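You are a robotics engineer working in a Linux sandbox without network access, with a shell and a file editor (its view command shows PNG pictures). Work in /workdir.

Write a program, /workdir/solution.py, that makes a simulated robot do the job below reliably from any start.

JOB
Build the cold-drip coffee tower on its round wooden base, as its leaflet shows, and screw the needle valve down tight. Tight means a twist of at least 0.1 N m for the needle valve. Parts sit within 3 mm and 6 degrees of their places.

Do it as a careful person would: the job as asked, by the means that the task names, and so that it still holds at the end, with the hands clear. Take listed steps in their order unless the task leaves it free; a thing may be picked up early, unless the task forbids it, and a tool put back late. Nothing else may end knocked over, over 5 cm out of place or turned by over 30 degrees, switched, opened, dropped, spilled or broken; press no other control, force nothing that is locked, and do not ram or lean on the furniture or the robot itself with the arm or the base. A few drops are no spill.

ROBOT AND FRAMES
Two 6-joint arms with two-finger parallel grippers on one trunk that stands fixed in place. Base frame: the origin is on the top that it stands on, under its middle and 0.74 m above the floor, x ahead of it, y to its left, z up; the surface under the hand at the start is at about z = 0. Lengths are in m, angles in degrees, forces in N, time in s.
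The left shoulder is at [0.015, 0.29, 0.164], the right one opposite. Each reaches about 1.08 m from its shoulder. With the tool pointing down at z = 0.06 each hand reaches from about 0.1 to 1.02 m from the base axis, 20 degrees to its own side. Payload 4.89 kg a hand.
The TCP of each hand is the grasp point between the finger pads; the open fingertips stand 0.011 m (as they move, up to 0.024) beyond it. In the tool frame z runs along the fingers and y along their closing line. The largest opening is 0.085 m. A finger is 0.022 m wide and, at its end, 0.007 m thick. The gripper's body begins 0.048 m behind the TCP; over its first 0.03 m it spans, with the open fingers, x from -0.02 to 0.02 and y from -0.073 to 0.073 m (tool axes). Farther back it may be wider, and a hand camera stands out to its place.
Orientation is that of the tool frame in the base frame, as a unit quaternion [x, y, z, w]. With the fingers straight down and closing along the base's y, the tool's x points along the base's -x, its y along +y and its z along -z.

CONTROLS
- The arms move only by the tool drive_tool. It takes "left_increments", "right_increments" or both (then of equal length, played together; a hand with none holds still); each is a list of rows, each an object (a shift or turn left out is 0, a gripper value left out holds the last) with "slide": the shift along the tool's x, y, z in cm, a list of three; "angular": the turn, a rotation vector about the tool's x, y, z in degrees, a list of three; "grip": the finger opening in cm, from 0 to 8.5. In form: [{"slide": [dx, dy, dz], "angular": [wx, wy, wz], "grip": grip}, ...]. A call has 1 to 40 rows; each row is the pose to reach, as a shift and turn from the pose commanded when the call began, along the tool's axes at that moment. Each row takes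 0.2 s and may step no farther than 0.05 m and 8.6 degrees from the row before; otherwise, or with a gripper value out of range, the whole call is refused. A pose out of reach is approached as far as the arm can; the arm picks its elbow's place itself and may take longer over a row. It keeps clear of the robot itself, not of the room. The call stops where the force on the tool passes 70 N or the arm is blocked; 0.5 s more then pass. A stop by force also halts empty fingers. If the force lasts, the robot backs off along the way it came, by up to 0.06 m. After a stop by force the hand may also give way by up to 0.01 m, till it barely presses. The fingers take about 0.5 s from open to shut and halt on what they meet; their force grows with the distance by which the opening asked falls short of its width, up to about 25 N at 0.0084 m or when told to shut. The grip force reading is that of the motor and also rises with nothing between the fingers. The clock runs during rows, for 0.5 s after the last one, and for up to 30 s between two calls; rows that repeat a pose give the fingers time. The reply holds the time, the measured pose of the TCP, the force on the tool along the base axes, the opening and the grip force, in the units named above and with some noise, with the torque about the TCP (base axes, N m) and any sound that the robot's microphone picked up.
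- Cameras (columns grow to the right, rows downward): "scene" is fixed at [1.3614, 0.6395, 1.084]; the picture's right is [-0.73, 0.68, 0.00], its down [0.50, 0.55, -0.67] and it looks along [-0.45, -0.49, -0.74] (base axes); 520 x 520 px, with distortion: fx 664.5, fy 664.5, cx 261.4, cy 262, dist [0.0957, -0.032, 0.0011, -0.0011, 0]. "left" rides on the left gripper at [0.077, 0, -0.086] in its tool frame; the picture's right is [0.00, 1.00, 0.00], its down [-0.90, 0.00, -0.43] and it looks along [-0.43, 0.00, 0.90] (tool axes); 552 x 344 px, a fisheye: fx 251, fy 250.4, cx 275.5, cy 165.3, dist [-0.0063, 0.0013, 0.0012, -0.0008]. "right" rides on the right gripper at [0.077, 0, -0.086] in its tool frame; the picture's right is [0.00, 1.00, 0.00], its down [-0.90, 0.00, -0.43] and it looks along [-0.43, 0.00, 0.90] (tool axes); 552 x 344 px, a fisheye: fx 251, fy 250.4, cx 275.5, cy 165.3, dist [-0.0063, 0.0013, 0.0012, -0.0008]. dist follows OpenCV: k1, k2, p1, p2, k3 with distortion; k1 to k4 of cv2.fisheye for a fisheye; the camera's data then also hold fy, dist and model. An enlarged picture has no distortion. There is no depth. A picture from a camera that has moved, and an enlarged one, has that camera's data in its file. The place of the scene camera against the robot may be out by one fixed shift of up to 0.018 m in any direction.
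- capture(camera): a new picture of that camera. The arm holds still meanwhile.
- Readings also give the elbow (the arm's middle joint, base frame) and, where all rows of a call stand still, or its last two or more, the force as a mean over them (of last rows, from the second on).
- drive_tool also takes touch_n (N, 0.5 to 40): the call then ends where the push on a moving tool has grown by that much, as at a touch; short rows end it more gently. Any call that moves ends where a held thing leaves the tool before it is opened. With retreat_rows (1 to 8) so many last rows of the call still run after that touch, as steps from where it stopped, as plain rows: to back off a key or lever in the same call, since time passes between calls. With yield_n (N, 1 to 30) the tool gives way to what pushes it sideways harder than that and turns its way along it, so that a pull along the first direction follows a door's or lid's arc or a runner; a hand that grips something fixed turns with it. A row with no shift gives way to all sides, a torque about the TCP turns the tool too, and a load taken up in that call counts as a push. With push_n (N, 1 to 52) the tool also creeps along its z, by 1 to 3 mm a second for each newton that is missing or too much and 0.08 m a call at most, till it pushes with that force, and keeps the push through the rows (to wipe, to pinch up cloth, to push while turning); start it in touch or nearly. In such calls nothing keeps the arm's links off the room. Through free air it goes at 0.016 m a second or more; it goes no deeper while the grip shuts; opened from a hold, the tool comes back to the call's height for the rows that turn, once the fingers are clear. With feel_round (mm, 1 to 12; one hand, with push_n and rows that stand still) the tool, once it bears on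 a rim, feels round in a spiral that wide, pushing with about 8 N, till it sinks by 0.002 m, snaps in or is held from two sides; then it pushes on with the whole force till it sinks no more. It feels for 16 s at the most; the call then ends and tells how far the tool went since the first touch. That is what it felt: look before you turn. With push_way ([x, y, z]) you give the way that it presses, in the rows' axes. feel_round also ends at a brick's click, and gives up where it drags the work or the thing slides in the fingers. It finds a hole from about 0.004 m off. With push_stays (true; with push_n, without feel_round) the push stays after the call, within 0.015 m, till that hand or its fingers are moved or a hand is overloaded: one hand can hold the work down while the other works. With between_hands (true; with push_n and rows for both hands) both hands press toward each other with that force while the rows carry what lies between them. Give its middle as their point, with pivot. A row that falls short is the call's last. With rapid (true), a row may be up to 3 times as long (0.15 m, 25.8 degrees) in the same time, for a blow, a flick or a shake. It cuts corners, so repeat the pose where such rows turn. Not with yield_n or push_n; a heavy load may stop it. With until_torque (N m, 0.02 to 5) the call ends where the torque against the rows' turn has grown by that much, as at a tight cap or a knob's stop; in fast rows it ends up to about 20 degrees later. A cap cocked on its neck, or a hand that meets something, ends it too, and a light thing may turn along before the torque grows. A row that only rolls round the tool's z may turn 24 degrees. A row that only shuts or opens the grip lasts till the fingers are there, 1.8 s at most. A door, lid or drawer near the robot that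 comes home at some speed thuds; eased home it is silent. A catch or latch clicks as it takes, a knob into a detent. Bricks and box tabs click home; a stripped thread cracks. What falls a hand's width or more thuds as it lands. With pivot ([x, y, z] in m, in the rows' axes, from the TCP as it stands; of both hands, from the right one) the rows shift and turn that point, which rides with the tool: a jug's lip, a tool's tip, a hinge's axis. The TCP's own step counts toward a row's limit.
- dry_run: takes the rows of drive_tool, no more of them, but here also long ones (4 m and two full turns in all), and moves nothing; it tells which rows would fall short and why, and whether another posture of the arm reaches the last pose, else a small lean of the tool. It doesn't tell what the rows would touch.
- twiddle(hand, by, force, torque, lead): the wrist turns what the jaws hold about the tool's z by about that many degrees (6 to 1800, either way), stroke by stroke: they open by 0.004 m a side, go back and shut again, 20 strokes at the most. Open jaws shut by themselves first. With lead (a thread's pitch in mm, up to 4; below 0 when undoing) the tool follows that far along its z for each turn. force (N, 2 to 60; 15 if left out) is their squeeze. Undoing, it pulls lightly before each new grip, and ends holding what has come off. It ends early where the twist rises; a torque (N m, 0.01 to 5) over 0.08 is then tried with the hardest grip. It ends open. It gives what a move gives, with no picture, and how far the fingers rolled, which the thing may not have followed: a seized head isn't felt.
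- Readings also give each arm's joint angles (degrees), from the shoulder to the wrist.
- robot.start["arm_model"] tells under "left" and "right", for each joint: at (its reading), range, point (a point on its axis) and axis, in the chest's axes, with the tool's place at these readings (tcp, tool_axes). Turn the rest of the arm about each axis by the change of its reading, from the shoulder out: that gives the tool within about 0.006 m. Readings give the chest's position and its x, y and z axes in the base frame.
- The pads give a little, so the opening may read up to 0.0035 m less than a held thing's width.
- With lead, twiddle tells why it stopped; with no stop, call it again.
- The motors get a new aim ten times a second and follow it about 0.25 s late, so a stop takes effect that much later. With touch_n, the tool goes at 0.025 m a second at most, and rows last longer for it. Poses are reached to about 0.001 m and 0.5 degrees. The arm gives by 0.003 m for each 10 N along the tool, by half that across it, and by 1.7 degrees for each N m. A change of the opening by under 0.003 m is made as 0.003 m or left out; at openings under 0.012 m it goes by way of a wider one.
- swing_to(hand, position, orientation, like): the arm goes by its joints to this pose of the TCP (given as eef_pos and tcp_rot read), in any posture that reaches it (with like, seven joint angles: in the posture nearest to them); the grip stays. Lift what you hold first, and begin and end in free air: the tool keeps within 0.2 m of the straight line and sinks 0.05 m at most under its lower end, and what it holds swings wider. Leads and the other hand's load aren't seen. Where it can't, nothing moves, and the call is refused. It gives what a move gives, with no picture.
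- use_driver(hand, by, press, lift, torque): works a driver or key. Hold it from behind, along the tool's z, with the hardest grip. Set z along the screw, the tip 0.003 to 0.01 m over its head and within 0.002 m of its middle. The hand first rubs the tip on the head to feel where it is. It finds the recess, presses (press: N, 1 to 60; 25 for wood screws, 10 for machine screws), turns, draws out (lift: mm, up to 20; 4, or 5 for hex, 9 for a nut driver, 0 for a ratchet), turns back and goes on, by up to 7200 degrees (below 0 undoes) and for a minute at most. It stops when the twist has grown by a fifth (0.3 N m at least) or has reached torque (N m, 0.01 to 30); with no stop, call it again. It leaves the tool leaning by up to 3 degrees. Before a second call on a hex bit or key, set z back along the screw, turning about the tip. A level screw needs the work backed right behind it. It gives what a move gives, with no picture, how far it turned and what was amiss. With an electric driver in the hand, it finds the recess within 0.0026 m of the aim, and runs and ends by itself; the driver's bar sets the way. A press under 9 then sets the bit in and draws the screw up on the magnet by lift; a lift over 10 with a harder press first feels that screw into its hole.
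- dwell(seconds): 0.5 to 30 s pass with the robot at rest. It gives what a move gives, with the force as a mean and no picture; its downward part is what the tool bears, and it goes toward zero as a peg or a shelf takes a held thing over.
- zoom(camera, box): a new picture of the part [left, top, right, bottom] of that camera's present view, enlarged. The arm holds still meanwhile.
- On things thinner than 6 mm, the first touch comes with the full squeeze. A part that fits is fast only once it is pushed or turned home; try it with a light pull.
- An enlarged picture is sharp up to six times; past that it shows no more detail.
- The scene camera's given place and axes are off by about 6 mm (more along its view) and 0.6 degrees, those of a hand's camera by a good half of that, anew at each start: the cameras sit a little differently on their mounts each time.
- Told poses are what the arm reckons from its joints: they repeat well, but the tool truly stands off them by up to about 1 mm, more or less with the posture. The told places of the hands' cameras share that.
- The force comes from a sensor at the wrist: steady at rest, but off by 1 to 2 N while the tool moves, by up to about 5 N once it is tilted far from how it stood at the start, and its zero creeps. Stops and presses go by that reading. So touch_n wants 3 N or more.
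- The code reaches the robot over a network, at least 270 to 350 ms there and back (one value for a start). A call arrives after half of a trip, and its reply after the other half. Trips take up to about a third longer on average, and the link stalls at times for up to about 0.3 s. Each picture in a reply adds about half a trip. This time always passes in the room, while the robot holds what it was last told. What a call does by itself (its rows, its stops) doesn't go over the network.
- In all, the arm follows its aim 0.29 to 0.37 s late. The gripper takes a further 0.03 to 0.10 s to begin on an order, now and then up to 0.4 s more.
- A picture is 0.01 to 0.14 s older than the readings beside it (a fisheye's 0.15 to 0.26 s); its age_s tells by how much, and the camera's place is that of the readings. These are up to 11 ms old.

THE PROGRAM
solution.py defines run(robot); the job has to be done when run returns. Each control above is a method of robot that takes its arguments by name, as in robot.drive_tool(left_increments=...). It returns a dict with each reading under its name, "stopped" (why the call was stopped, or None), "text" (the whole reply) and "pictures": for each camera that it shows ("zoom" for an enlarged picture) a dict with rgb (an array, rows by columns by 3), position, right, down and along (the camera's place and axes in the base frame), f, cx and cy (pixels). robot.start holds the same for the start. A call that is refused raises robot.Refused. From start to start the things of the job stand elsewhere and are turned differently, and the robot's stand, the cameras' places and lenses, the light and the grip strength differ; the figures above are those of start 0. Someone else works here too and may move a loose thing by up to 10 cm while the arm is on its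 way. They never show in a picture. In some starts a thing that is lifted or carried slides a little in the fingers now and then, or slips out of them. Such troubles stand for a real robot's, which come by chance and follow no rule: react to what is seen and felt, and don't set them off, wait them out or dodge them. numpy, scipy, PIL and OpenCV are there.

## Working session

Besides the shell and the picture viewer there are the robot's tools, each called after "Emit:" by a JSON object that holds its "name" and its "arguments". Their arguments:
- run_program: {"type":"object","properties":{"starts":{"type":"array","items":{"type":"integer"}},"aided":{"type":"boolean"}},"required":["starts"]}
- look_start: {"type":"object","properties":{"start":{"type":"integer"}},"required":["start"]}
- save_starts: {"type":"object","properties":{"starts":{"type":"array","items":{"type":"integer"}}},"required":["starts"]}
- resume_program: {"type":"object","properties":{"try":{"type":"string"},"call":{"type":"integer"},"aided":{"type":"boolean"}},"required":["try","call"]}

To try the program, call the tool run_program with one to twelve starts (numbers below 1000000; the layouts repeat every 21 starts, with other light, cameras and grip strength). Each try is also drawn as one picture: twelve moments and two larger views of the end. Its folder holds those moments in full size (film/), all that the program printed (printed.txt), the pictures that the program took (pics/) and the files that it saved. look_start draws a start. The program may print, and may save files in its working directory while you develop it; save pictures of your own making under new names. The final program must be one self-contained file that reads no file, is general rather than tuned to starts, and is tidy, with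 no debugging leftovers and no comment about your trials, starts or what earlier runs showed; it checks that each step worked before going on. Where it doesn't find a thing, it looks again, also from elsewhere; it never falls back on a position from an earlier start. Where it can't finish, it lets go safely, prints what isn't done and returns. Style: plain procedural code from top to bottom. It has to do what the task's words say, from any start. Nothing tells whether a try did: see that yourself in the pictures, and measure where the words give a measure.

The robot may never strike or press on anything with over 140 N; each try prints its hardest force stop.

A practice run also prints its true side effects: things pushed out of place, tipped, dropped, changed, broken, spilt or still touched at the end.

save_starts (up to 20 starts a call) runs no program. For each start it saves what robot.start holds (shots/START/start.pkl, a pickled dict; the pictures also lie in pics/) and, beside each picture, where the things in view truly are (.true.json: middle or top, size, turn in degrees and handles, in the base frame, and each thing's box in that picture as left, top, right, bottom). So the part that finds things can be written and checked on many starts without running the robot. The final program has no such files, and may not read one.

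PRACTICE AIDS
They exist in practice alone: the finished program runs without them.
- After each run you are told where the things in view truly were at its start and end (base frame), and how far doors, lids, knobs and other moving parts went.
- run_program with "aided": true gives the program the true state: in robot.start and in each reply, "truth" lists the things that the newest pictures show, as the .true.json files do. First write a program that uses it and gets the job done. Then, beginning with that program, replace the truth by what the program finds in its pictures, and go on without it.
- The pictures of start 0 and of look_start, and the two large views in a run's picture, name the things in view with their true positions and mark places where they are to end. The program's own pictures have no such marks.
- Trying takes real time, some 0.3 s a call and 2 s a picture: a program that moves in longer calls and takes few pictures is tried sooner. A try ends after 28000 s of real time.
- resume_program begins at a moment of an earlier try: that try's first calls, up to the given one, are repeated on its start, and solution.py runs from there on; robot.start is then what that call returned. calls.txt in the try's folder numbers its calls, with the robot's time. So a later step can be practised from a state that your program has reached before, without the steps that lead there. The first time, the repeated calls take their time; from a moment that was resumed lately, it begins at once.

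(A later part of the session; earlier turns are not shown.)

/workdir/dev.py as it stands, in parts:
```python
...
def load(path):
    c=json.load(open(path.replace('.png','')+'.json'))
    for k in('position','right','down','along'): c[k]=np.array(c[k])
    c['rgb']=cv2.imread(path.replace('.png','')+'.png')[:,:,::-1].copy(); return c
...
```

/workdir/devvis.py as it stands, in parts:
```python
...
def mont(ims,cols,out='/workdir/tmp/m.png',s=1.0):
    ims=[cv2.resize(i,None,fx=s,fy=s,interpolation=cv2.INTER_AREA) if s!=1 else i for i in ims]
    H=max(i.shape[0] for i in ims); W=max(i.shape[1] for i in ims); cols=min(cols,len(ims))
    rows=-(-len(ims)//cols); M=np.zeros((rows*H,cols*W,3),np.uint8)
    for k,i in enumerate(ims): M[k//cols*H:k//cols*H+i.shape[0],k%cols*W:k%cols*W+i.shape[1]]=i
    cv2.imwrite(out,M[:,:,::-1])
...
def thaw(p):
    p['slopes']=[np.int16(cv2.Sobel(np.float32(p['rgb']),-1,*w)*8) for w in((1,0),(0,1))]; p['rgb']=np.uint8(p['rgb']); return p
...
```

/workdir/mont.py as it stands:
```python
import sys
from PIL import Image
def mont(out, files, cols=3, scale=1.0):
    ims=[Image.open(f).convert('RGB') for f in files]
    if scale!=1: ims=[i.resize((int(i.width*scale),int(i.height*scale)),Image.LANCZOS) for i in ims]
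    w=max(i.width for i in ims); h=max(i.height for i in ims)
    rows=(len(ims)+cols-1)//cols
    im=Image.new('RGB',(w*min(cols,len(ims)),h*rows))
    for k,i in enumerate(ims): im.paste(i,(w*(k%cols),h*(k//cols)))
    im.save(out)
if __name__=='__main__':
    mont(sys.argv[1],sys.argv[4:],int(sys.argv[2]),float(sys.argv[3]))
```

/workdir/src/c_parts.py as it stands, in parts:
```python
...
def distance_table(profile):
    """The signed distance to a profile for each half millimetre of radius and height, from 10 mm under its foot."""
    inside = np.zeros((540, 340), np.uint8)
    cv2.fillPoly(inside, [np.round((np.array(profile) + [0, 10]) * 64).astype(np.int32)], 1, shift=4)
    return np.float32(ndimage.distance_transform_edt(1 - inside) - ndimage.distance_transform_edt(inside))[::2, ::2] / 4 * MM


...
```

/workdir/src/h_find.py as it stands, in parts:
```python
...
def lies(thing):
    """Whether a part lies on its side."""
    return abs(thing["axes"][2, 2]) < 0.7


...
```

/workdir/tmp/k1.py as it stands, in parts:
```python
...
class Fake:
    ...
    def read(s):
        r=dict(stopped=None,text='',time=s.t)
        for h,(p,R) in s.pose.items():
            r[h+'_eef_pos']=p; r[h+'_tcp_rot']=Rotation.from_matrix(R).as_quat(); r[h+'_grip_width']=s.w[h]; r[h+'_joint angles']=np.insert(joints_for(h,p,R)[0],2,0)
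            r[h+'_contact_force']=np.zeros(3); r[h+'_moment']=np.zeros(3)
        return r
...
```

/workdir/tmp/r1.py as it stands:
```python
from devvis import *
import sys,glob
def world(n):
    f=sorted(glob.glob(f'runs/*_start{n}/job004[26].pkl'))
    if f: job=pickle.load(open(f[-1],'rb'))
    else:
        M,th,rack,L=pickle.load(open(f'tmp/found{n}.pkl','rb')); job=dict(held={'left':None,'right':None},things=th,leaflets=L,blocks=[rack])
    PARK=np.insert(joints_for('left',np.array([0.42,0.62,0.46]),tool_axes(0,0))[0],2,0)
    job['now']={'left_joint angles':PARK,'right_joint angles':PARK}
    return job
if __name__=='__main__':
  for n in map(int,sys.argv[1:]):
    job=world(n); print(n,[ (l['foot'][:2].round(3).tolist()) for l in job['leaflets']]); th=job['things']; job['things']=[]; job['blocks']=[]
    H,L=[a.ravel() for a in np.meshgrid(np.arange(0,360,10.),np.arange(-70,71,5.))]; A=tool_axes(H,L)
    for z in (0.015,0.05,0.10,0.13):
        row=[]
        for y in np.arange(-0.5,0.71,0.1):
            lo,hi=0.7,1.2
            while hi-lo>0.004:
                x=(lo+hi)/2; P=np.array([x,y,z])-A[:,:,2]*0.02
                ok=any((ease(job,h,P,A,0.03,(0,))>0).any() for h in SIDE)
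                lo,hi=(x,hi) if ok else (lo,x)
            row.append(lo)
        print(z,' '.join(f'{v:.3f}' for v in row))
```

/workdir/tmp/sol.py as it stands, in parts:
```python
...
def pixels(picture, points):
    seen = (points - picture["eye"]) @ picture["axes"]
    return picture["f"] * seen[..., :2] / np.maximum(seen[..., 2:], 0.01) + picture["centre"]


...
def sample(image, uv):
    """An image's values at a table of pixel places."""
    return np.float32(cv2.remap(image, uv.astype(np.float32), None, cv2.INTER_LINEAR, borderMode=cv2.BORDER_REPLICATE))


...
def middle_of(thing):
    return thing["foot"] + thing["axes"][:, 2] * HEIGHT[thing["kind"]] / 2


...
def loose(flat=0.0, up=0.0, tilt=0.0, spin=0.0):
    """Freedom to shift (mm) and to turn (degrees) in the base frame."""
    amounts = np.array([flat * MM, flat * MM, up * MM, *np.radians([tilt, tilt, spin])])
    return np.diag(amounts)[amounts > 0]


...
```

```bash
cd /workdir && cat src/m_screw.py src/n_build.py src/o_run.py; cat stub.py devrun.py
```

```text
# ---------------------------------------------------------------- the needle valve

HOLD_OPENING, HEAD_OPENING = 0.073, 0.031
TWIST, PITCH, THREAD = 0.15, 0.0008, 3


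def plan_screwing(job, vessel, needle):
    """How one hand can hold the vessel while the other makes the longest clockwise stroke on the needle's head."""
    turns, best = np.arange(360, 0, -5.0), {"worth": 0.0}
    sideways, upright = (abs(LEANS) >= 60) & (STYLES <= SHALLOW), (abs(LEANS) <= 50) & (STYLES == SHALLOW)
    holds = [a.reshape(-1, *a.shape[2:]) for a in poses_round(vessel, [g[sideways] for g in grasps_for("vessel")], turns[::2])]
    grasps = [g[upright] for g in grasps_for("needle")]
    places, axes = poses_round(needle, grasps, turns)
    for holder, turner in OTHER.items():
        firm = ease(job, holder, *holds, HOLD_OPENING, [0 * UP, 0.025 * UP, 0.05 * UP], [vessel], watched=False)
        easy = ease(job, turner, places, axes, HEAD_OPENING, [0 * UP, 0.02 * UP], [needle], watched=False) > 0.25
        if not easy.any():
            continue
        turning = [body_of(turner, joints_for(turner, places[easy] + rise * UP, axes[easy]), gripper_balls(HEAD_OPENING)) for rise in (0, 0.02)]
        for k in np.flatnonzero(firm > 0.15):
            free, holding = easy.copy(), body_of(holder, joints_for(holder, holds[0][k], holds[1][k]), gripper_balls(0.059))
            free[easy] = np.minimum(*(gap_between(body, holding) for body in turning)) > 2 * ARMS_APART
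            lengths = np.cumprod([np.roll(free, -step, 1) for step in range(25)], 0).sum(0)
            worth = (lengths - 3) * (1 - abs(LEANS[upright, None]) / 120) * min(firm[k], 0.7)
            grasp, first = np.unravel_index(worth.argmax(), worth.shape)
            if worth.max() > best["worth"]:
                best = {"worth": worth.max(), "holder": holder, "hold": (holds[0][k], holds[1][k]), "hand": turner,
                        "grasp": [g[grasp] for g in grasps], "turns": turns[first] - 5 * np.arange(lengths[grasp, first])}
    return best


def close_on(job, hand, thing, pose, rise, opening):
    """Come down from above on a part of the tower, with the fingers open round it."""
    before = thing["foot"].copy()
    travel(job, hand, pose[0] + rise * UP, pose[1], grip=opening)
    seen = inspect(job, hand, thing, loose(1.5, 1), thing["foot"] + 0.8 * HEIGHT[thing["kind"]] * UP)
    note("top", thing, seen)
    if seen["there"]:
        thing["foot"][:2] += 0.7 * (seen["foot"] - before)[:2]
    p = pose[0] + thing["foot"] - before
    if slide(job, hand, p, pose[1], step=0.005, touch_n=5)["stopped"] and tcp(job, hand)[0][2] > p[2] + 0.002:
        raise Trouble(f"the fingers met something over the {thing['kind']}")


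def stroke(job, hand, poses, **options):
    """Pinch the needle's head, turn it through these poses with a light push, open and turn back.
    Tells how far it turned (degrees) and whether the twist stopped it."""
    play(job, hand, poses[:1], grip=0)
    if abs(job["now"][hand + "_grip_width"] - GRIPS["needle"][0] * MM) > 0.004:
        raise Trouble("the fingers have missed the needle's head")
    stopped = play(job, hand, [(p - 0.001 * UP, axes) for p, axes in poses], **options)["stopped"] or ""
    offs = angle_between(np.array([axes for _, axes in poses]), tcp(job, hand)[1])
    set_grip(job, hand, HEAD_OPENING)
    play(job, hand, poses[offs.argmin()::-1])
    note("stroke", offs[0], stopped)
    return offs[0], "torque" in stopped


def turn_till_tight(job, hand, needle, grasp, turns):
    """Make strokes, shorter and slower ones near the thread's end, till the twist stops a fresh one at once."""
    turned_by = 0.0
    while turned_by < 6 * 360:
        sunk = {**needle, "foot": needle["foot"] - PITCH * min(turned_by / 360, THREAD) * UP}
        these = turns if turned_by + turns[0] - turns[-1] < 330 * THREAD else np.arange(turns[0], max(turns[-1], turns[0] - 30) - 1, -2.5)
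        angle, stalled = stroke(job, hand, [pose_on(sunk, grasp, turn) for turn in these], until_torque=TWIST)
        turned_by += angle
        if stalled and angle < 12:
            # A stop swings the hand back a little, so the last stroke runs on till the pads slip.
            stroke(job, hand, [pose_on(sunk, grasp, turn) for turn in turns[0] - np.arange(0, 9.1, 1.5)])
            return
    raise Trouble("the needle valve does not get tight")


def screw_down(job):
    """Screw the needle valve tight while the other hand keeps the tower from turning along."""
    vessel, needle = job["built"][-3], job["built"][-1]
    plan = plan_screwing(job, vessel, needle)
    note("plan", "screw", plan, plan.get("turns"))
    if not plan["worth"]:
        raise Trouble("the hands cannot get at the needle valve together")
    holder, hand = plan["holder"], plan["hand"]
    park(job, hand)
    try:
        close_on(job, holder, vessel, plan["hold"], 0.05, HOLD_OPENING)
        set_grip(job, holder, 0)
        close_on(job, hand, needle, pose_on(needle, plan["grasp"], plan["turns"][0]), 0.02, HEAD_OPENING)
        turn_till_tight(job, hand, needle, plan["grasp"], plan["turns"])
    finally:
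        for side, opening, rise in ((hand, HEAD_OPENING, 0.02), (holder, HOLD_OPENING, 0.05)):
            if np.linalg.norm(tcp(job, side)[0] - needle["foot"] - 0.08 * UP) < 0.06:
                set_grip(job, side, opening)
                slide(job, side, job["aim"][side][0] + rise * UP, step=0.008)
            park(job, side)

# ---------------------------------------------------------------- the job

# What each kind of part stands on, unless that is the base, and on how many of them.
SUPPORTS = {"funnel": ("carafe", 1), "post": ("ring", 1), "ring": ("post", 3), "chamber": ("ring", 1), "filter": ("chamber", 1),
            "sieve": ("chamber", 1), "finial": ("ring", 1), "vessel": ("ring", 1), "lid": ("vessel", 1), "needle": ("lid", 1)}


def put_back(job, hand):
    """Set what a hand holds down where it came from, or else on a free spot."""
    thing = job["held"][hand]
    check_hold(job, hand)
    for seat in [thing["home"]] + resting_seats(job, thing):
        if setting_merits(job, hand, thing, seat, grasp_of(thing), spins(seat))[0].max() > 0.02:
            return set_down(job, hand, seat)
    raise Trouble(f"there is no place to put the {thing['kind']} down")


def persist(job, action, *arguments):
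    """Do something; after trouble, empty the hands, find what is lost, and try again in another way."""
    for tries_left in range(7, -1, -1):
        try:
            for hand in SIDE:
                if job["held"][hand] is not None:
                    put_back(job, hand)
            for thing in job["things"]:
                if thing.get("lost"):
                    find_again(job, thing)
            return action(job, *arguments)
        except Trouble as trouble:
            note("TROUBLE", trouble)
            job["shunned"].append(job["goal"])
            if not tries_left:
                raise


def build_step(job, number):
    """Set the part of one step of the leaflet in its seat."""
    seat = seats_of(job["built"][0])[number]
    kind, count = SUPPORTS.get(seat["kind"], ("base", 1))
    seat["on"] = [t for t in job["built"] if t["kind"] == kind][-count:] or job["built"][:1]
    parts = loose_parts(job, seat["kind"])
    for thing in parts:
        if np.linalg.norm(thing["foot"] - seat["foot"]) < 0.004 and thing["axes"][2, 2] > 0.997:
            job["built"].append(thing)
            return
    after = seat_merits(job, None, seat)
    plan, thing = max(((plan_grasp(job, t, after), t) for t in parts), key=lambda option: option[0]["merit"])
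    if plan["merit"] < GOOD:
        thing = thing if plan["merit"] > 0 else max(parts, key=lambda t: plan_grasp(job, t)["merit"])
        bring_near(job, thing, number, True)
        plan = plan_grasp(job, thing, seat_merits(job, thing, seat))
    if plan["merit"] <= 0:
        raise Trouble(f"the {seat['kind']} is out of reach")
    hand = plan["hand"]
    if seat["kind"] == "ring":
        hover(job, hand, thing, pose_on({"foot": np.zeros(3), "axes": np.eye(3)}, plan["grasp"], plan["turn"]), seat, 0.01, 0.085)
        measure_seat(job, hand, seat)
    take(job, thing, plan)
    set_down(job, hand, seat)
    job["built"].append(thing)


def stage(job):
    """Before the tower stands in the way, bring near what could not be taken later."""
    for thing in sorted(loose_parts(job), key=lambda t: t["foot"][0]):
        if thing["kind"] not in ("post", "needle"):
            with contextlib.suppress(Trouble):
                persist(job, bring_near, thing, step_of(job, thing), False)
    with contextlib.suppress(Trouble):
        persist(job, bring_base_near)


def build(job):
    for number in range(len(job["built"]) - 1, len(STEPS)):
        persist(job, build_step, number)
    persist(job, screw_down)


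def new_job(robot):
    job = {"robot": robot, "now": dict(robot.start), "held": {hand: None for hand in SIDE}, "mount": {hand: np.zeros(6) for hand in SIDE},
           "things": [], "blocks": [], "fences": [], "leaflets": [], "built": [], "shunned": [], "goal": None}
    job["aim"] = {hand: tcp(job, hand) for hand in SIDE}
    return job


def leave(job, hand):
    """Set down what a hand still holds, at worst by lowering it till it touches, and take the hand away."""
    try:
        if job["held"][hand] is not None:
            put_back(job, hand)
    except Trouble:
        if job["held"][hand] is not None:
            top, job["held"][hand] = job["aim"][hand][0], None
            slide(job, hand, top * [1, 1, 0], step=0.004, touch_n=4)
            set_grip(job, hand, job["now"][hand + "_grip_width"] + 0.007)
            slide(job, hand, top, step=0.012)
    park(job, hand)


def run(robot):
    job = new_job(robot)
    try:
        learn_mounts(job, survey(job))
        stage(job)
        build(job)
        print("The tower is built and the needle valve is tight.")
    except Trouble as trouble:
        undone = [f"setting the {kind}" for kind, _, _ in STEPS[max(len(job["built"]) - 1, 0):]] + ["tightening the needle valve"]
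        print(f"Stopped because {trouble}. Not done: {', '.join(undone)}.")
    for hand in SIDE:
        try:
            leave(job, hand)
        except Trouble as trouble:
            print(f"The {hand} hand is not parked: {trouble}.")
import sys; sys.path.insert(0,'/workdir')
from devrun import *
def go(robot):
    job=begin(robot); low=survey(job); keep(low,'low.pkl'); note('plan','surveyed')
    learn_mounts(job,low); del low; note('plan','learnt'); stage(job); note('plan','staged'); build(job); print('DONE',LOG['calls'],job['now']['time'],time.process_time())
def run(robot):
    quiet(); guarded(go,robot); tail(1)
"""dev wrappers: logging, overlays, checkpoints"""
from devvis import *
import devjob, traceback, os
G=devjob.__dict__; LOG=dict(n=0,calls=0,verbose=True)
def tilt_of(ax): return np.degrees(np.array([ax[0,2],ax[1,2]]))
def fmt(v,k=1): return '['+' '.join(f'{x:.{k}f}' for x in np.ravel(v))+']'
def note(tag,*w):
    if len(w)==2 and isinstance(w[1],dict) and 'picture' in w[1]:
        t,s=w; LOG['n']+=1; job=LOG['job']
        d=Rotation.from_matrix(s['axes']@t['axes'].T).as_rotvec(degrees=True)
        print(f"  {LOG['n']:03d} {tag} {t['kind']} agree {s['agree']:.2f} view {s['in_view']:.2f} d={fmt((s['foot']-t['foot'])*1000)} rot={fmt(d)} at {fmt(s['foot']*1000)}")
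        im=overlay(s['picture'],[s],[o for o in others_than(job,t)],label=False); cv2.putText(im,f"{LOG['n']} {tag} {t['kind']} {s['agree']:.2f}",(4,20),0,0.7,(255,0,0),2)
        cv2.imwrite(f"ov{LOG['n']:03d}.jpg",im[:,:,::-1])
        p={k:v for k,v in s['picture'].items() if k not in('slopes','maps')}; pass
        slim=lambda x:{k:v for k,v in x.items() if k in('kind','foot','axes','holes','block')}
        pickle.dump(dict(tag=tag,picture=p,prior=slim(t),fit=slim(s),others=[slim(o) for o in others_than(job,t)]),open(f"fit{LOG['n']:03d}.pkl",'wb'))
    else:
        out=[]
        for x in w:
            if isinstance(x,dict): out.append(' '.join(f'{k}={v:.3g}' if isinstance(v,(float,np.floating)) else f'{k}={v}' for k,v in x.items() if not isinstance(v,(tuple,list,dict,np.ndarray))))
            elif isinstance(x,np.ndarray): out.append(fmt(x))
            elif isinstance(x,float): out.append(f'{x:.4g}')
            else: out.append(str(x))
        print(('' if tag=='plan' else '  ')+tag,*out)
        if tag=='plan': save(LOG['job'])
def save(job):
    pickle.dump({k:v for k,v in job.items() if k!='robot'},open(f"job{LOG['calls']:04d}.pkl",'wb')); print('   @call',LOG['calls'],'t',job['now'].get('time'))
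def watch(job,r):
    T=r.get('truth')
    if not T: return
    old=LOG.setdefault('truth',{}); now={}
    for t in T: now.setdefault(t['name'],[]).append(np.array(t['centre']))
    held=[t['kind'] for t in job['held'].values() if t is not None]
    for name,L in now.items():
        for c in L:
            if name in old and min(np.linalg.norm(c-o) for o in old[name])>0.004 and NAMES[name] not in held:
                print(f"  TRUTH @{LOG['calls']} {NAMES[name]} now at {fmt(c*1000,0)}"); old[name].append(c)
        if name not in old: old[name]=L
_ask=G['ask']
def ask(job,control,**a):
    r=_ask(job,control,**a); LOG['calls']+=1; LOG['job']=job
    watch(job,r)
    if LOG['calls']>LOG.get('cap',850): raise RuntimeError('call cap')
    ex=[l for l in r['text'].split('\n') if l and not l.startswith(('left_','right_','chest','time','left joints','right joints','hardest press','stops so far'))] if control!='zoom' else []
    h='left' if 'left_increments' in a else 'right' if 'right_increments' in a else a.get('hand') or LOG.get('h') or next((k for k in SIDE if job['now'][k+'_grip_width']<0.05),'right'); LOG['h']=h
    opts={k:v for k,v in a.items() if not k.endswith('increments')}
    rows=a.get(f'{h}_increments',[])
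    if control not in('zoom','capture') and (ex or opts or (len(rows)==1 and 'grip' in rows[0])):
        print(f"      {LOG['calls']} {control[:5]} {h[0]} {' '.join(opts)} z={r[h+'_eef_pos'][2]*1000:.1f} F={fmt(r[h+'_contact_force'])} M={fmt(r[h+'_moment'],2)} w={r[h+'_grip_width']*1000:.1f} g={r[h+'_gripper_force']:.0f}",' | '.join(ex).replace('; the commanded pose now lies on the row\'s line, as far along as the tool got','').replace('the force on the tool changed by as much as was asked','touch')[:300])
    return r
G['note']=note; G['ask']=ask
def guarded(f,*a):
    try: f(*a)
    except Exception as e:
        traceback.print_exc(limit=-2,file=sys.stdout)
def quiet():
    """print goes to log.txt; only the tail is shown"""
    sys.stdout=open('log.txt','w',buffering=1)
def tail(n=3):
    sys.stdout.close(); sys.stdout=sys.__stdout__; print(''.join(l[:150].rstrip()+'\n' for l in open('log.txt').readlines()[-n:]))
def begin(robot):
    job=new_job(robot); LOG['job']=job; pickle.dump(robot.start.get('truth'),open('truth.pkl','wb')); watch(job,robot.start); return job
def keep(pictures,name):
    pickle.dump([{k:v for k,v in p.items() if k not in('slopes','maps','table')} for p in pictures],open(name,'wb'))
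def resume(robot,path):
    job=pickle.load(open(path,'rb')); job['robot']=robot; LOG['calls']=int(path[-8:-4]); LOG['job']=job
    robot.start.setdefault('pictures',{})
    for h,c in pickle.load(open('/workdir/shots/0/start.pkl','rb'))['pictures'].items(): robot.start['pictures'].setdefault(h,c)
    return job
```

```bash
cd /workdir && cat lp.sh lg.sh && ./lp.sh 036_start13 150 | tail -70; ls runs/036_start13/job*.pkl | tail -5; cat tmp/k10.py
```

```text
#!/bin/bash
# events only
grep -v '@call' runs/$1/log.txt | grep -v '  short \[.* -\?[012]\.[0-9]\] 0$\|  short \[.* [34]\.[0-9]\] 0.004$\|drive . touch_n\|^      [0-9]* drive .  z\|^  [0-9][0-9][0-9] ' | grep -v 'plan take .* merit=0.[3-9].*style=[01]' | sed 's/ number=[0-9]*//; s/ opening=[0-9.]*//; s/^plan //; s/\.0\b//g; s/^ *//' | cut -c1-${2:-100} | tr '\n' ';' | fold -w 2000
#!/bin/bash
# lg.sh run from to : compact log
grep -v '@call' runs/$1/log.txt | grep -v 'drive . touch_n\|^      [0-9]* drive .  z' | sed 's/ rot=\[-\?0.0 -\?0.0 -\?0.0\]//; s/agree //; s/view //' | cut -c1-170 | sed -n "$2,$3p"
survey [] 4;surveyed;learnt;pull finial right [0.9] [230] [-12] [-17.3 10];TRUTH @71 finial now at [925 -36 13];pull finial right [0.9] [230] [-12] [-17.3 10];TRUTH @80 finial now at [908 -25 13];pull finial right [0.9] [230] [-12] [-17.3 10];TRUTH @89 finial now at [891 -15 13];relocate finial 0.8969 [770 460 0] [0 0 1];TRUTH @114 finial now at [770 461 13];pull finial right [0.9] [230] [-12] [-17.3 10];TRUTH @129 finial now at [971 -141 9];search finial 3 None None None;search finial 5 [983.3 -146.7 9] [-0.9 0.4 0] 0.5532;pull finial right [0.9] [210] [-12] [-17.3 -10];TRUTH @148 finial now at [964 -146 9];search finial 3 None None None;search finial 5 [977.1 -151.7 9] [-0.9 0.4 0] 0.4531;pull finial right [0.9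] [170] [-12] [-17.3 -10];pull finial right [0.9] [170] [-12] [-17.3 -10];TRUTH @170 finial now at [956 -149 9];TRUTH @174 carafe now at [870 -117 36];search finial 3 None None None;search finial 5 [968.7 -153.9 9] [-0.9 0.4 0] 0.3939;pull finial right [0.9] [160] [-12] [-17.3 -10];TRUTH @190 finial now at [937 -161 9];pull finial right [1] [210] [0] [-17.3 -10];TRUTH @200 finial now at [923 -182 9];pull finial right [1] [140] [0] [-13 -7.5];pull finial right [1] [150] [0] [-20 0];TRUTH @213 finial now at [915 -195 9];search finial 3 [928.1 -200.5 9] [-0.9 0.5 0] 0.5078;pull finial right [1] [140] [0] [-17.3 -10];TRUTH @226 finial now at [904 -212 9];search finial 3 [916.3 -219.1 9] [-0.9 0.5 0] 0.5031;pull finial right [1] [110] [0] [-2.6 9.7];search finial 3 [915.7 -219.6 9] [-0.8 0.6 0] 0.432;pull finial right [1] [110] [0] [-2.6 9.7];search finial 3 [915.4 -219 9] [-0.8 0.5 0] 0.4338;pull finial right [1] [110] [0] [-2.6 9.7];search finial 3 [916.2 -218.2 9] [-0.9 0.5 0] 0.4087;relocate lid 0.616 [770 -490 0] [0 0 1];staged;TROUBLE the carafe has moved;TRUTH @311 carafe now at [814 42 52];TRUTH @327 funnel now at [813 42 90];TRUTH @342 post now at [845 87 68];short [-0.3 -0.2 6.3] 0;TRUTH @368 post now at [838 -7 68];short [0.2 0.4 6.1] 0;TRUTH @393 post
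 now at [760 46 68];TRUTH @415 ring now at [814 42 125];TRUTH @430 chamber now at [814 42 140];short [0.1 -0.3 21.1] 0.021;TRUTH @446 filter now at [814 42 138];TRUTH @477 post now at [844 87 183];TRUTH @492 post now at [838 -7 183];TRUTH @507 post now at [760 46 183];TRUTH @528 ring now at [814 42 240];TROUBLE the finial has slipped out of the fingers;TRUTH @537 finial now at [790 365 9];search finial 2 [778.4 369 9] [0.9 -0.4 0] 0.4106;take finial merit=0.577 hand=left turn=180 lean=-70 style=2;TRUTH @553 finial now at [844 87 254];TRUTH @569 finial now at [838 -7 254];relocate finial 0.5832 [726.8 321.7 9] [-0.5 -0.9 0];take finial merit=0.194 hand=right turn=369 lean=75 style=3;TROUBLE the finial has slipped out of the fingers;TRUTH @580 finial now at [814 464 9];search finial 2 None None None;search finial 4 [808.1 449.9 9] [0.4 0.9 0] 0.5112;relocate finial 0.6143 [758.3 173.3 9] [0.9 0.5 0];take finial merit=0.55 hand=left turn=369 lean=75 style=3;TRUTH @600 finial now at [766 185 9];TROUBLE the finial has not stayed in its place;TROUBLE the finial is out of reach;TROUBLE the finial is out of reach;TROUBLE the finial is out of reach;TROUBLE the finial is out of reach;TROUBLE the finial is out of reach;TROUBLE the finial is out of reach;Traceback (most recent call last):;File "/workdir/src/n_build.py", line 29, in persist;return action(job, *arguments);File "/workdir/src/n_build.py", line 54, in build_step;raise Trouble(f"the {seat['kind']} is out of reach");devjob.Trouble: the finial is out of reach;runs/036_start13/job0530.pkl
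runs/036_start13/job0540.pkl
runs/036_start13/job0555.pkl
runs/036_start13/job0571.pkl
runs/036_start13/job0588.pkl
from k1 import *
def revive(path):
    job=pickle.load(open(path,'rb')); rb=Fake(); rb.job=job; job['robot']=rb
    for h in SIDE: rb.pose[h]=tcp(job,h); rb.w[h]=job['now'][h+'_grip_width']
    job['aim']=dict(rb.pose); return job
if __name__=='__main__':
    job=revive('runs/034_start16/job0484.pkl')
    _fr=G['find_route']
    def fr(job,hand,goal,balls):
        r=_fr(job,hand,goal,balls)
        if r is None:
            ends=np.array([posture(job,hand),goal]); print(ends.round(),np.round(clearances(job,hand,ends,balls,parked=False),4))
            for t in job['things']+job['blocks']:
                if not is_held(job,t):
                    b=body_of(hand,ends,balls); g=balls_gap([t],b[0],b[1])
                    if g.min()<0.01: print(t.get('kind'),t['foot'].round(3),g.round(4))
            raise SystemExit
        return r
    G['find_route']=fr
    build_step(job,len(job['built'])-1); print('ok')
```

```bash
cd /workdir && tail -40 runs/036_start13/log.txt | cut -c1-200; cat tmp/k1.py; cat tmp/d2.py; cat ed.py
```

```text
  TRUTH @569 finial now at [838 -7 254]
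      569 drive r  z=283.1 F=[0.7 -0.5 -0.8] M=[0.05 0.07 0.02] w=25.2 g=0 
  132 done finial agree 0.79 view 1.00 d=[0.5 -0.9 0.9] rot=[-0.7 0.6 0.0] at [838.0 -7.0 240.9]
plan relocate finial 0.5832 [726.8 321.7 9.0] [-0.5 -0.9 0.0]
   @call 571 t 1203.7
plan take finial merit=0.194 hand=right number=122 turn=369 opening=0.032 lean=75 style=3
   @call 571 t 1203.7
  133 look finial agree 0.68 view 1.00 d=[-0.9 -0.5 -3.8] rot=[0.0 -0.0 -1.3] at [915.3 -218.7 5.2]
      576 drive r touch_n z=31.5 F=[1.6 0.9 0.1] M=[-0.13 0.20 -0.09] w=32.0 g=0 
      577 drive r  z=31.6 F=[1.6 0.7 0.3] M=[-0.13 0.18 -0.09] w=17.6 g=45 
  TROUBLE the finial has slipped out of the fingers
  TRUTH @580 finial now at [814 464 9]
  search finial 2 None None None
  search finial 4 [808.1 449.9 9.0] [0.4 0.9 0.0] 0.5112
plan relocate finial 0.6143 [758.3 173.3 9.0] [0.9 0.5 0.0]
   @call 588 t 1277.9
plan take finial merit=0.55 hand=left number=122 turn=369 opening=0.032 lean=75 style=3
   @call 588 t 1277.9
  134 look finial agree 0.64 view 1.00 d=[0.6 2.5 -4.9] rot=[0.0 -0.0 1.4] at [808.7 452.3 4.1]
      592 drive l touch_n z=32.0 F=[-0.5 -0.4 0.5] M=[0.06 -0.12 0.01] w=32.4 g=0 
      593 drive l  z=32.4 F=[-0.8 -0.3 1.3] M=[0.05 -0.11 0.02] w=17.2 g=45 
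  135 hold finial agree 0.67 view 0.88 d=[1.2 -1.2 -4.7] rot=[-0.2 -0.0 0.0] at [758.3 172.2 38.6]
      599 drive l touch_n z=34.8 F=[-0.7 -0.7 0.1] M=[0.12 -0.14 -0.01] w=17.2 g=44 
  short [-0.1 0.1 -2.6] 0
  TRUTH @600 finial now at [766 185 9]
      600 drive l  z=34.9 F=[-0.8 -0.6 0.6] M=[0.12 -0.14 -0.02] w=24.8 g=0 
  136 done finial agree 0.68 view 1.00 d=[-2.9 5.3 -5.8] rot=[0.0 -0.1 -1.0] at [755.4 178.5 3.2]
  TROUBLE the finial has not stayed in its place
  TROUBLE the finial is out of reach
  TROUBLE the finial is out of reach
  TROUBLE the finial is out of reach
  TROUBLE the finial is out of reach
  TROUBLE the finial is out of reach
  TROUBLE the finial is out of reach
Traceback (most recent call last):
  File "/workdir/src/n_build.py", line 29, in persist
    return action(job, *arguments)
  File "/workdir/src/n_build.py", line 54, in build_step
    raise Trouble(f"the {seat['kind']} is out of reach")
devjob.Trouble: the finial is out of reach
"""offline: kinematic fake robot, believed world = truth"""
from r1 import *
import devjob, traceback
G=devjob.__dict__
class Fake:
    class Refused(Exception): pass
    def __init__(s):
        s.pose={h:parking(h) for h in SIDE}; s.w={h:0.085 for h in SIDE}; s.n=0; s.t=0; s.job=None; s.start=s.read()
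    def read(s):
        r=dict(stopped=None,text='',time=s.t)
        for h,(p,R) in s.pose.items():
            r[h+'_eef_pos']=p; r[h+'_tcp_rot']=Rotation.from_matrix(R).as_quat(); r[h+'_grip_width']=s.w[h]; r[h+'_joint angles']=np.insert(joints_for(h,p,R)[0],2,0)
            r[h+'_contact_force']=np.zeros(3); r[h+'_moment']=np.zeros(3)
        return r
    def drive_tool(s,**a):
        h='left' if 'left_increments' in a else 'right'; p0,R0=s.pose[h]; s.n+=1; last=(p0,R0); text=''
        for row in a[h+'_increments']:
            p=p0+R0@np.array(row['slide'])/100; R=R0@Rotation.from_rotvec(row['angular'],degrees=True).as_matrix()
            if np.linalg.norm(p-last[0])>0.05 or angle_between(R,last[1])>8.6: raise s.Refused('step')
            if np.isnan(joints_for(h,p,R)).any(): text='out of reach'; print('   !! out of reach'); break
            last=(p,R); s.t+=0.2
            if 'grip' in row:
                s.w[h]=row['grip']/100
                if row['grip']==0:
                    t=min(s.job['things'],key=lambda t:thing_gap(t,p[None])[0]); s.w[h]=GRIPS[s.taking][0]*MM
        s.pose[h]=last; s.t+=1
        if 'until_torque' in a:
            s.strokes=getattr(s,'strokes',0)+1
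            if s.strokes>2: s.pose[h]=(p0,R0); return {**s.read(),'stopped':'torque'}
        return {**s.read(),'text':text}
def fake_inspect(job,hand,thing,freedom,target=None,wider=()):
    job['robot'].n+=1
    return {**thing,'foot':thing['foot'].copy(),'there':True,'agree':1,'in_view':1,'picture':{'axes':np.eye(3)}}
_take=G['take']
def take(job,thing,plan):
    job['robot'].taking=thing['kind']; _take(job,thing,plan)
def note(tag,*w):
    if tag in('look','hold','seat','done','short','top','stroke'): return
    if w[0]=='screw': print('   screw',round(w[1]['worth'],1)); return
    if tag=='plan' and w[0]=='take':
        if V or w[2]['merit']<0.25: print(f"   take {w[1]} {w[2]['hand']} m={w[2]['merit']:.2f} lean {w[2]['lean']}")
        return
    print('  ',tag,*[np.round(x,2) if isinstance(x,(float,np.ndarray)) else x for x in w])
G.update(fit=lambda p,t,*a:{**t,"agree":0},inspect=fake_inspect,take=take,note=note)
def full(n):
    W=world(n); rb=Fake(); job=new_job(rb); rb.job=job
    for k in('things','leaflets','blocks'): job[k]=W[k]
    job['things']=[{k:v for k,v in t.items() if k in('kind','foot','axes','holes')} for t in job['things']]
    y=job['blocks'][0]['foot'][1]; ys=[t['foot'][1] for t in job['things']]
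    job['fences']=W.get('fences') or [{"foot":np.array([0.9,e+s*0.3,0]),"axes":np.eye(3),"block":(0.6,0.6,0.2)} for s,e in((-1,min(y-0.34,min(ys)-0.1)),(1,max(y+0.72,max(ys)+0.1)))]
    nd=of(job,'needle')[0]; nd['home']={**as_seat('needle',nd),'on':[]}
    job['built']=of(job,'base'); return job
V=0
if __name__=='__main__':
    for n in map(int,sys.argv[1:]):
        job=full(n); t0=time.time(); print('L',n,'base',job['built'][0]['foot'][:2].round(3),flush=True)
        try:
            stage(job); print('   staged',round(time.time()-t0),'s',flush=True); build(job)
        except Exception: traceback.print_exc(limit=-3,file=sys.stdout)
        print('   built',len(job['built'])-1,'calls',job['robot'].n,'t',round(job['robot'].t),'cpu',round(time.time()-t0),flush=True)
from draw import *
ims=[]
for n in map(int,sys.argv[1:]):
    job=full(n); draw(job,'tmp/d0.png'); im=cv2.imread('tmp/d0.png'); cv2.putText(im,f'L{n}',(10,60),0,1.2,(0,0,255),2); ims.append(im[:,:,::-1])
    print(n,[(t['foot'].round(3).tolist(),t['axes'][:,2].round(2).tolist()) for t in of(job,'finial') if lies(t)])
mont(ims,4,s=0.7)
def sub(f,a,b):
    f='/workdir/src/'+f+'.py'; s=open(f).read(); assert s.count(a)==1,(f,s.count(a),a); open(f,'w').write(s.replace(a,b))
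def between(f,a,b,new):
    f='/workdir/src/'+f+'.py'; s=open(f).read(); i=s.index(a); j=s.index(b,i) if b else len(s); open(f,'w').write(s[:i]+new+s[j:])
```

```bash
cd /workdir && python3 - <<'E'
import json,glob
f=sorted(glob.glob('shots/1/pics/*scene*.true.json'))[0]
d=json.load(open(f))
L=d if isinstance(d,list) else d.get('things',d)
for t in L:
    if 'finial' in t['name']: print(t)
E
cat tmp/f3.py | head -30; ./py mont.py tmp/m.png 4 0.6 runs/036_start13/ov133.jpg runs/036_start13/ov134.jpg runs/036_start13/ov135.jpg runs/036_start13/ov136.jpg
```

```text
{'name': 'brass finial', 'centre': [0.894, -0.127, 0.013], 'size': [0.018, 0.018, 0.026], 'yaw': -111.0, 'tilt': 0, 'foot_top_z': [0.0, 0.027], 'box': [190, 390, 201, 402]}
{'name': 'brass finial', 'centre': [0.836, -0.028, 0.009], 'size': [0.018, 0.018, 0.026], 'yaw': -88.0, 'tilt': 90, 'foot_top_z': [-0.004, 0.021], 'box': [218, 340, 229, 352]}
{'name': 'brass finial', 'centre': [0.934, 0.064, 0.013], 'size': [0.018, 0.018, 0.026], 'yaw': -129.0, 'tilt': 0, 'foot_top_z': [0.0, 0.027], 'box': [284, 351, 293, 361]}
from devvis import *
import sys
ims=[]
for f in sys.argv[1:]:
    d=pickle.load(open(f,'rb')); p=thaw(d['picture']); t=d['fit']
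    s=fit(p,t,loose(1.5,1.5,8,3),d['others']); s=fit(p,s,loose(1,1,4,2),d['others']); print(f[-10:],round(s['agree'],2),(middle_of(s)*1000).round(1),np.degrees(np.arcsin(s['axes'][2,2])).round(1),(middle_of(t)*1000).round(1))
    ims.append(overlay(p,[s],d['others'],label=False,crop=(middle_of(s),130)))
mont(ims,4,s=1.5)
```

View /workdir/tmp/m.png

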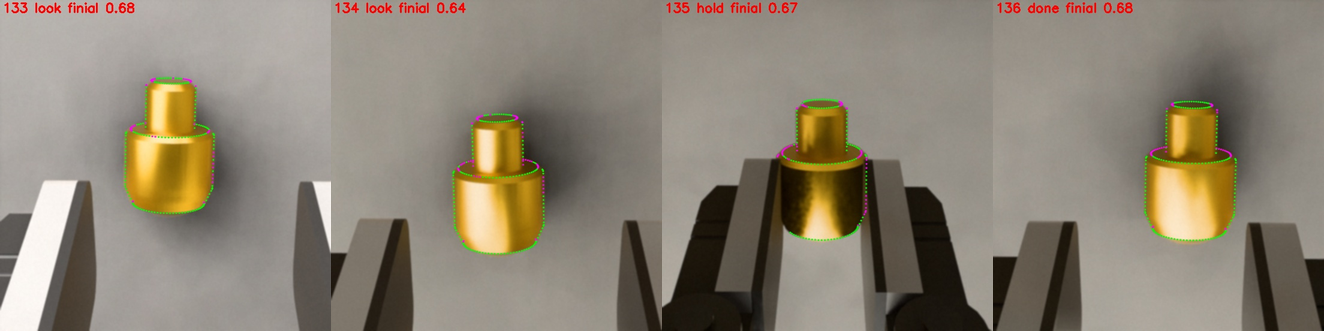

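```bash
cd /workdir && cat > tmp/f6.py <<'E'
from devvis import *
import sys,glob
ims=[]
for f in ['runs/036_start13/fit133.pkl','runs/036_start13/fit134.pkl','runs/036_start13/fit136.pkl']:
    d=pickle.load(open(f,'rb')); p=thaw(d['picture']); t=d['fit']
    m=middle_of(t); ray=m-p['eye']; m2=p['eye']+ray*(0.009-p['eye'][2])/ray[2]
    z=t['axes'][:,2]; ray=ray/np.linalg.norm(ray); x=np.cross(z,ray); x/=np.linalg.norm(x)
    print(np.linalg.norm(m2-p['eye']),np.degrees(np.arcsin(z@ray)))
    R,Z=np.meshgrid(np.arange(-12,12,0.05),np.arange(17,-17,-0.05))
    P=m2+(R[...,None]*x+Z[...,None]*z)*MM
    im=np.uint8(sample(p['rgb'],pixels(p,P))).copy()
    for r in (-9,-5,5,9): cv2.line(im,(int((r+12)*20),0),(int((r+12)*20),680),(0,255,0),1)
    for zz in (0,10,22,27): cv2.line(im,(0,int((17+13.5-zz)*20)),(480,int((17+13.5-zz)*20)),(0,0,255),1)
    ims.append(im)
mont(ims,3,s=1)
E
./py tmp/f6.py
```

```text
0.1628019281687936 12.738218336124671
0.15923610764516466 15.521161542264752
0.1635695882443823 13.899109051775978
```

View /workdir/tmp/m.png

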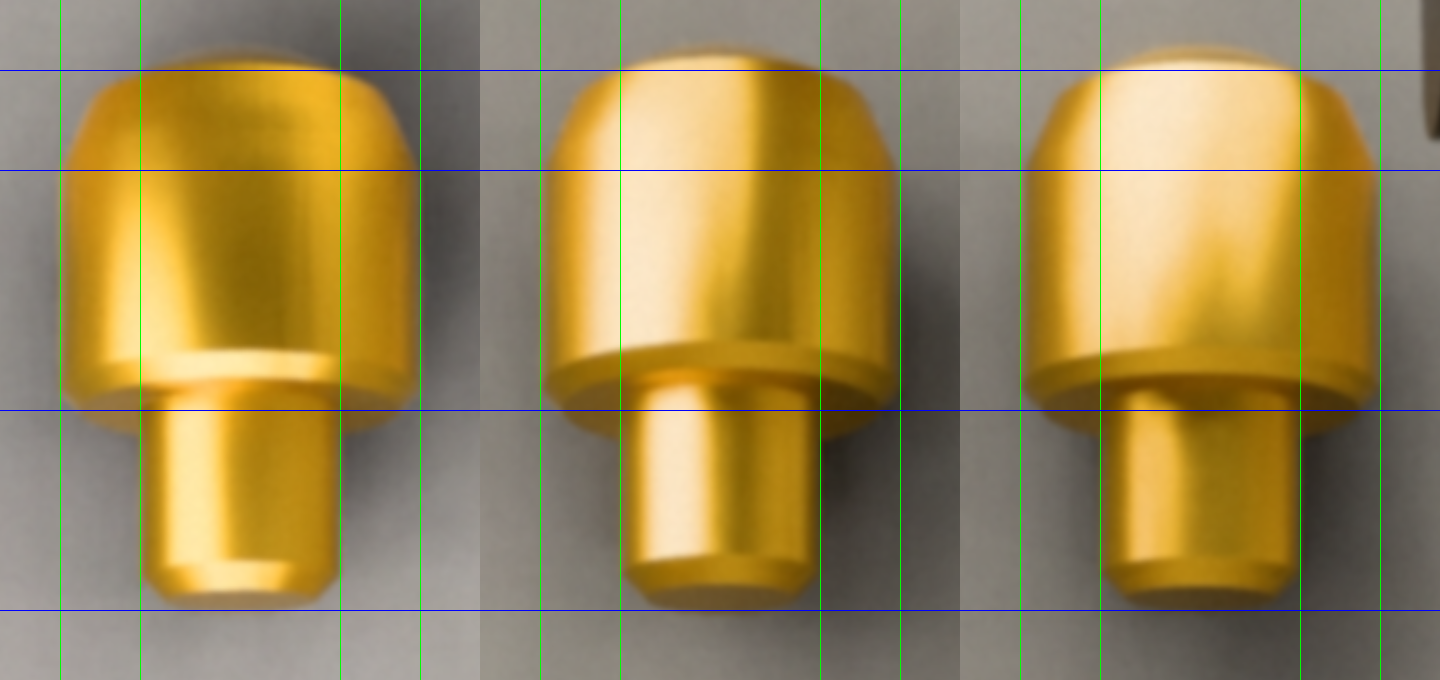

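```bash
cd /workdir && cat > tmp/f7.py <<'E'
from devvis import *
import devjob, sys,glob,re
G=devjob.__dict__
files=[]
for run in sorted(glob.glob('runs/03[456]_start*')):
    for l in open(run+'/log.txt'):
        m=re.match(r'  (\d\d\d) (look|done|hold) finial agree (\S+)',l)
        if m and float(m[3])>0.3: files.append(f'{run}/fit{m[1]}.pkl')
D=[pickle.load(open(f,'rb')) for f in files[::2]]
for d in D: d['picture']=thaw(d['picture'])
print(len(D))
def test(name,prof,creases):
    PROFILES['finial']=prof; CREASES['finial']=creases; DISTANCES['finial']=distance_table(prof)
    out={}
    for d in D:
        t=d['fit']; pr=d['prior']
        s=fit(d['picture'],t,loose(2,2,0,3*lies(t)) if d['tag']!='hold' else loose(2,2,2,2),d['others'])
        out.setdefault((d['tag'],bool(lies(t))),[]).append((s['agree'],(s['foot'][2]-pr['foot'][2])*1000))
    print(name)
    for k,v in sorted(out.items()):
        v=np.array(v); print('   ',k,len(v),'agree',v[:,0].mean().round(3),np.percentile(v[:,0],10).round(2),'dz',np.median(v[:,1]).round(1),v[:,1].std().round(1))
test('old',list(PROFILES['finial']),list(CREASES['finial']))
test('a',[(0,0),(3.8,0),(4.9,1.2),(4.9,9.5),(7.7,9.5),(8.9,10.7),(8.9,21.3),(7,25.3),(0,27)],[1,4,7])
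test('b',[(0,0),(3.7,0),(4.8,1.2),(4.8,9.5),(7.6,9.5),(8.8,10.7),(8.8,21.3),(7,25.3),(0,27)],[1,4,7])
test('c',[(0,0),(3.7,0),(4.8,1.2),(4.8,9.5),(7.6,9.5),(8.8,10.7),(8.8,21.3),(7,25.3),(0,27)],[7])
test('d',[(0,0),(3.7,0),(4.8,1.2),(4.8,9.5),(7.6,9.5),(8.8,10.7),(8.8,21.3),(7,25.3),(0,27)],[1,2,5,7])
E
timeout 500 ./py tmp/f7.py
```

```text
191
old
    ('done', False) 24 agree 0.777 0.74 dz 0.5 1.4
    ('done', True) 2 agree 0.655 0.65 dz 0.5 1.7
    ('hold', False) 23 agree 0.69 0.65 dz 0.1 1.2
    ('hold', True) 3 agree 0.709 0.68 dz -3.6 2.7
    ('look', False) 104 agree 0.522 0.32 dz -1.1 2.0
    ('look', True) 35 agree 0.616 0.52 dz -4.2 2.4
a
    ('done', False) 24 agree 0.662 0.62 dz 4.6 1.7
    ('done', True) 2 agree 0.672 0.67 dz 2.4 1.1
    ('hold', False) 23 agree 0.627 0.59 dz 4.1 1.1
    ('hold', True) 3 agree 0.699 0.67 dz -2.0 2.9
    ('look', False) 104 agree 0.472 0.32 dz -0.0 2.6
    ('look', True) 35 agree 0.618 0.54 dz -1.7 2.0
b
    ('done', False) 24 agree 0.699 0.65 dz 5.7 1.6
    ('done', True) 2 agree 0.662 0.66 dz 3.0 1.2
    ('hold', False) 23 agree 0.65 0.62 dz 4.9 1.1
    ('hold', True) 3 agree 0.687 0.66 dz -1.4 3.1
    ('look', False) 104 agree 0.485 0.33 dz 0.7 3.0
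    ('look', True) 35 agree 0.6 0.51 dz -1.4 2.2
c
    ('done', False) 24 agree 0.699 0.65 dz 5.7 1.6
    ('done', True) 2 agree 0.708 0.7 dz 2.7 1.1
    ('hold', False) 23 agree 0.653 0.62 dz 4.8 1.0
    ('hold', True) 3 agree 0.742 0.7 dz -1.5 3.2
    ('look', False) 104 agree 0.487 0.33 dz 0.7 2.8
    ('look', True) 35 agree 0.65 0.58 dz -1.4 2.2
d
    ('done', False) 24 agree 0.696 0.66 dz 5.8 1.7
    ('done', True) 2 agree 0.685 0.66 dz 2.8 1.1
    ('hold', False) 23 agree 0.652 0.62 dz 4.8 1.1
    ('hold', True) 3 agree 0.68 0.66 dz -1.4 2.8
    ('look', False) 104 agree 0.486 0.32 dz 1.0 2.9
    ('look', True) 35 agree 0.537 0.44 dz -1.3 2.1
```

```bash
cd /workdir && python3 - <<'E'
s=open('tmp/f7.py').read()
s=s[:s.index("test('old'")]+'''
test('e',[(0,0),(3.8,0),(4.9,1.2),(4.9,9.5),(7.8,9.5),(9,10.7),(9,21.3),(7.4,25.3),(0,27)],[7])
test('f',[(0,0),(3.7,0),(4.8,1.2),(4.8,9.5),(7.7,9.5),(8.9,10.7),(8.9,21.3),(7.4,25),(0,27)],[7])
test('g',[(0,0),(3.7,0),(4.8,1.2),(4.8,9.5),(7.7,9.5),(8.9,10.7),(8.9,21.3),(7.4,25),(4,26.6),(0,27)],[7])
test('h',[(0,0),(3.7,0),(4.8,1.2),(4.8,9.5),(7.7,9.5),(8.9,10.7),(8.9,21.5),(7.3,25.3),(0,27)],[1,7])
'''
open('tmp/f7.py','w').write(s)
E
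timeout 500 ./py tmp/f7.py
```

```text
191
e
    ('done', False) 24 agree 0.784 0.74 dz 1.0 1.4
    ('done', True) 2 agree 0.721 0.7 dz 1.2 1.7
    ('hold', False) 23 agree 0.699 0.66 dz 0.6 1.1
    ('hold', True) 3 agree 0.765 0.74 dz -3.2 2.9
    ('look', False) 104 agree 0.53 0.33 dz -0.7 2.1
    ('look', True) 35 agree 0.684 0.61 dz -3.0 2.1
f
    ('done', False) 24 agree 0.793 0.76 dz 2.1 1.4
    ('done', True) 2 agree 0.724 0.7 dz 2.1 1.2
    ('hold', False) 23 agree 0.701 0.66 dz 1.3 1.2
    ('hold', True) 3 agree 0.766 0.75 dz -1.8 2.7
    ('look', False) 104 agree 0.54 0.33 dz -0.1 2.3
    ('look', True) 35 agree 0.686 0.59 dz -0.7 1.4
g
    ('done', False) 24 agree 0.793 0.76 dz 2.1 1.4
    ('done', True) 2 agree 0.724 0.7 dz 2.1 1.2
    ('hold', False) 23 agree 0.701 0.66 dz 1.3 1.2
    ('hold', True) 3 agree 0.766 0.75 dz -1.8 2.7
    ('look', False) 104 agree 0.54 0.33 dz -0.1 2.3
    ('look', True) 35 agree 0.685 0.59 dz -0.4 1.4
h
    ('done', False) 24 agree 0.778 0.74 dz 2.5 1.5
    ('done', True) 2 agree 0.695 0.69 dz 1.8 1.4
    ('hold', False) 23 agree 0.691 0.66 dz 1.8 1.2
    ('hold', True) 3 agree 0.719 0.7 dz -2.3 2.9
    ('look', False) 104 agree 0.525 0.33 dz -0.3 2.4
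    ('look', True) 35 agree 0.634 0.53 dz -2.2 2.1
```

```bash
cd /workdir && python3 - <<'E'
s=open('tmp/f7.py').read()
s=s[:s.index("test('e'")]+'''
test('i',[(0,0),(3.7,0),(4.8,1.2),(4.8,9.5),(7.7,9.5),(8.9,10.7),(8.9,21.3),(7.5,25),(0,27)],[1,4,7])
test('j',[(0,0),(3.7,0),(4.8,1.2),(4.8,9.5),(7.7,9.5),(8.9,10.7),(8.9,21.3),(7.5,25),(0,27)],[7])
test('k',[(0,0),(3.8,0),(4.85,1.2),(4.85,10),(7.8,10),(8.9,11.2),(8.9,21.5),(7.5,25.2),(0,27)],[1,4,7])
test('l',[(0,0),(3.8,0),(4.85,1.2),(4.85,10),(7.8,10),(8.9,11.2),(8.9,21.5),(7.5,25.2),(0,27)],[1,5,7])
'''
open('tmp/f7.py','w').write(s)
E
timeout 500 ./py tmp/f7.py; cat tmp/h4.py | head -30
```

```text
191
i
    ('done', False) 24 agree 0.787 0.74 dz 1.3 1.3
    ('done', True) 2 agree 0.673 0.67 dz 2.3 1.4
    ('hold', False) 23 agree 0.703 0.67 dz 0.4 1.5
    ('hold', True) 3 agree 0.714 0.67 dz -2.0 2.9
    ('look', False) 104 agree 0.543 0.34 dz -0.4 2.3
    ('look', True) 35 agree 0.633 0.52 dz -0.9 1.4
j
    ('done', False) 24 agree 0.787 0.75 dz 1.3 1.3
    ('done', True) 2 agree 0.718 0.71 dz 2.0 1.4
    ('hold', False) 23 agree 0.705 0.67 dz 0.4 1.3
    ('hold', True) 3 agree 0.768 0.75 dz -2.1 2.8
    ('look', False) 104 agree 0.546 0.33 dz -0.3 2.1
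    ('look', True) 35 agree 0.681 0.6 dz -0.9 1.4
k
    ('done', False) 24 agree 0.784 0.74 dz 1.3 1.3
    ('done', True) 2 agree 0.66 0.65 dz 1.9 1.5
    ('hold', False) 23 agree 0.703 0.66 dz 0.4 1.4
    ('hold', True) 3 agree 0.687 0.65 dz -2.0 2.9
    ('look', False) 104 agree 0.544 0.34 dz -0.5 2.3
    ('look', True) 35 agree 0.62 0.53 dz -1.9 1.8
l
    ('done', False) 24 agree 0.783 0.74 dz 1.3 1.3
    ('done', True) 2 agree 0.67 0.64 dz 1.7 1.4
    ('hold', False) 23 agree 0.704 0.67 dz 0.4 1.4
    ('hold', True) 3 agree 0.688 0.67 dz -1.9 2.8
    ('look', False) 104 agree 0.545 0.33 dz -0.6 2.2
    ('look', True) 35 agree 0.594 0.51 dz -1.4 2.0
from k1 import *
import k1; k1.V=1
n=int(sys.argv[1]); job=full(n); t=max(of(job,'finial'),key=lambda t:t['foot'][0])
t['foot']=np.array([float(sys.argv[2]),float(sys.argv[3]),0.027]); t['axes']=np.diag([1.,-1,-1]); t0=time.time()
stage(job); print('staged',time.time()-t0); build(job); print(len(job['built']),time.time()-t0)
```

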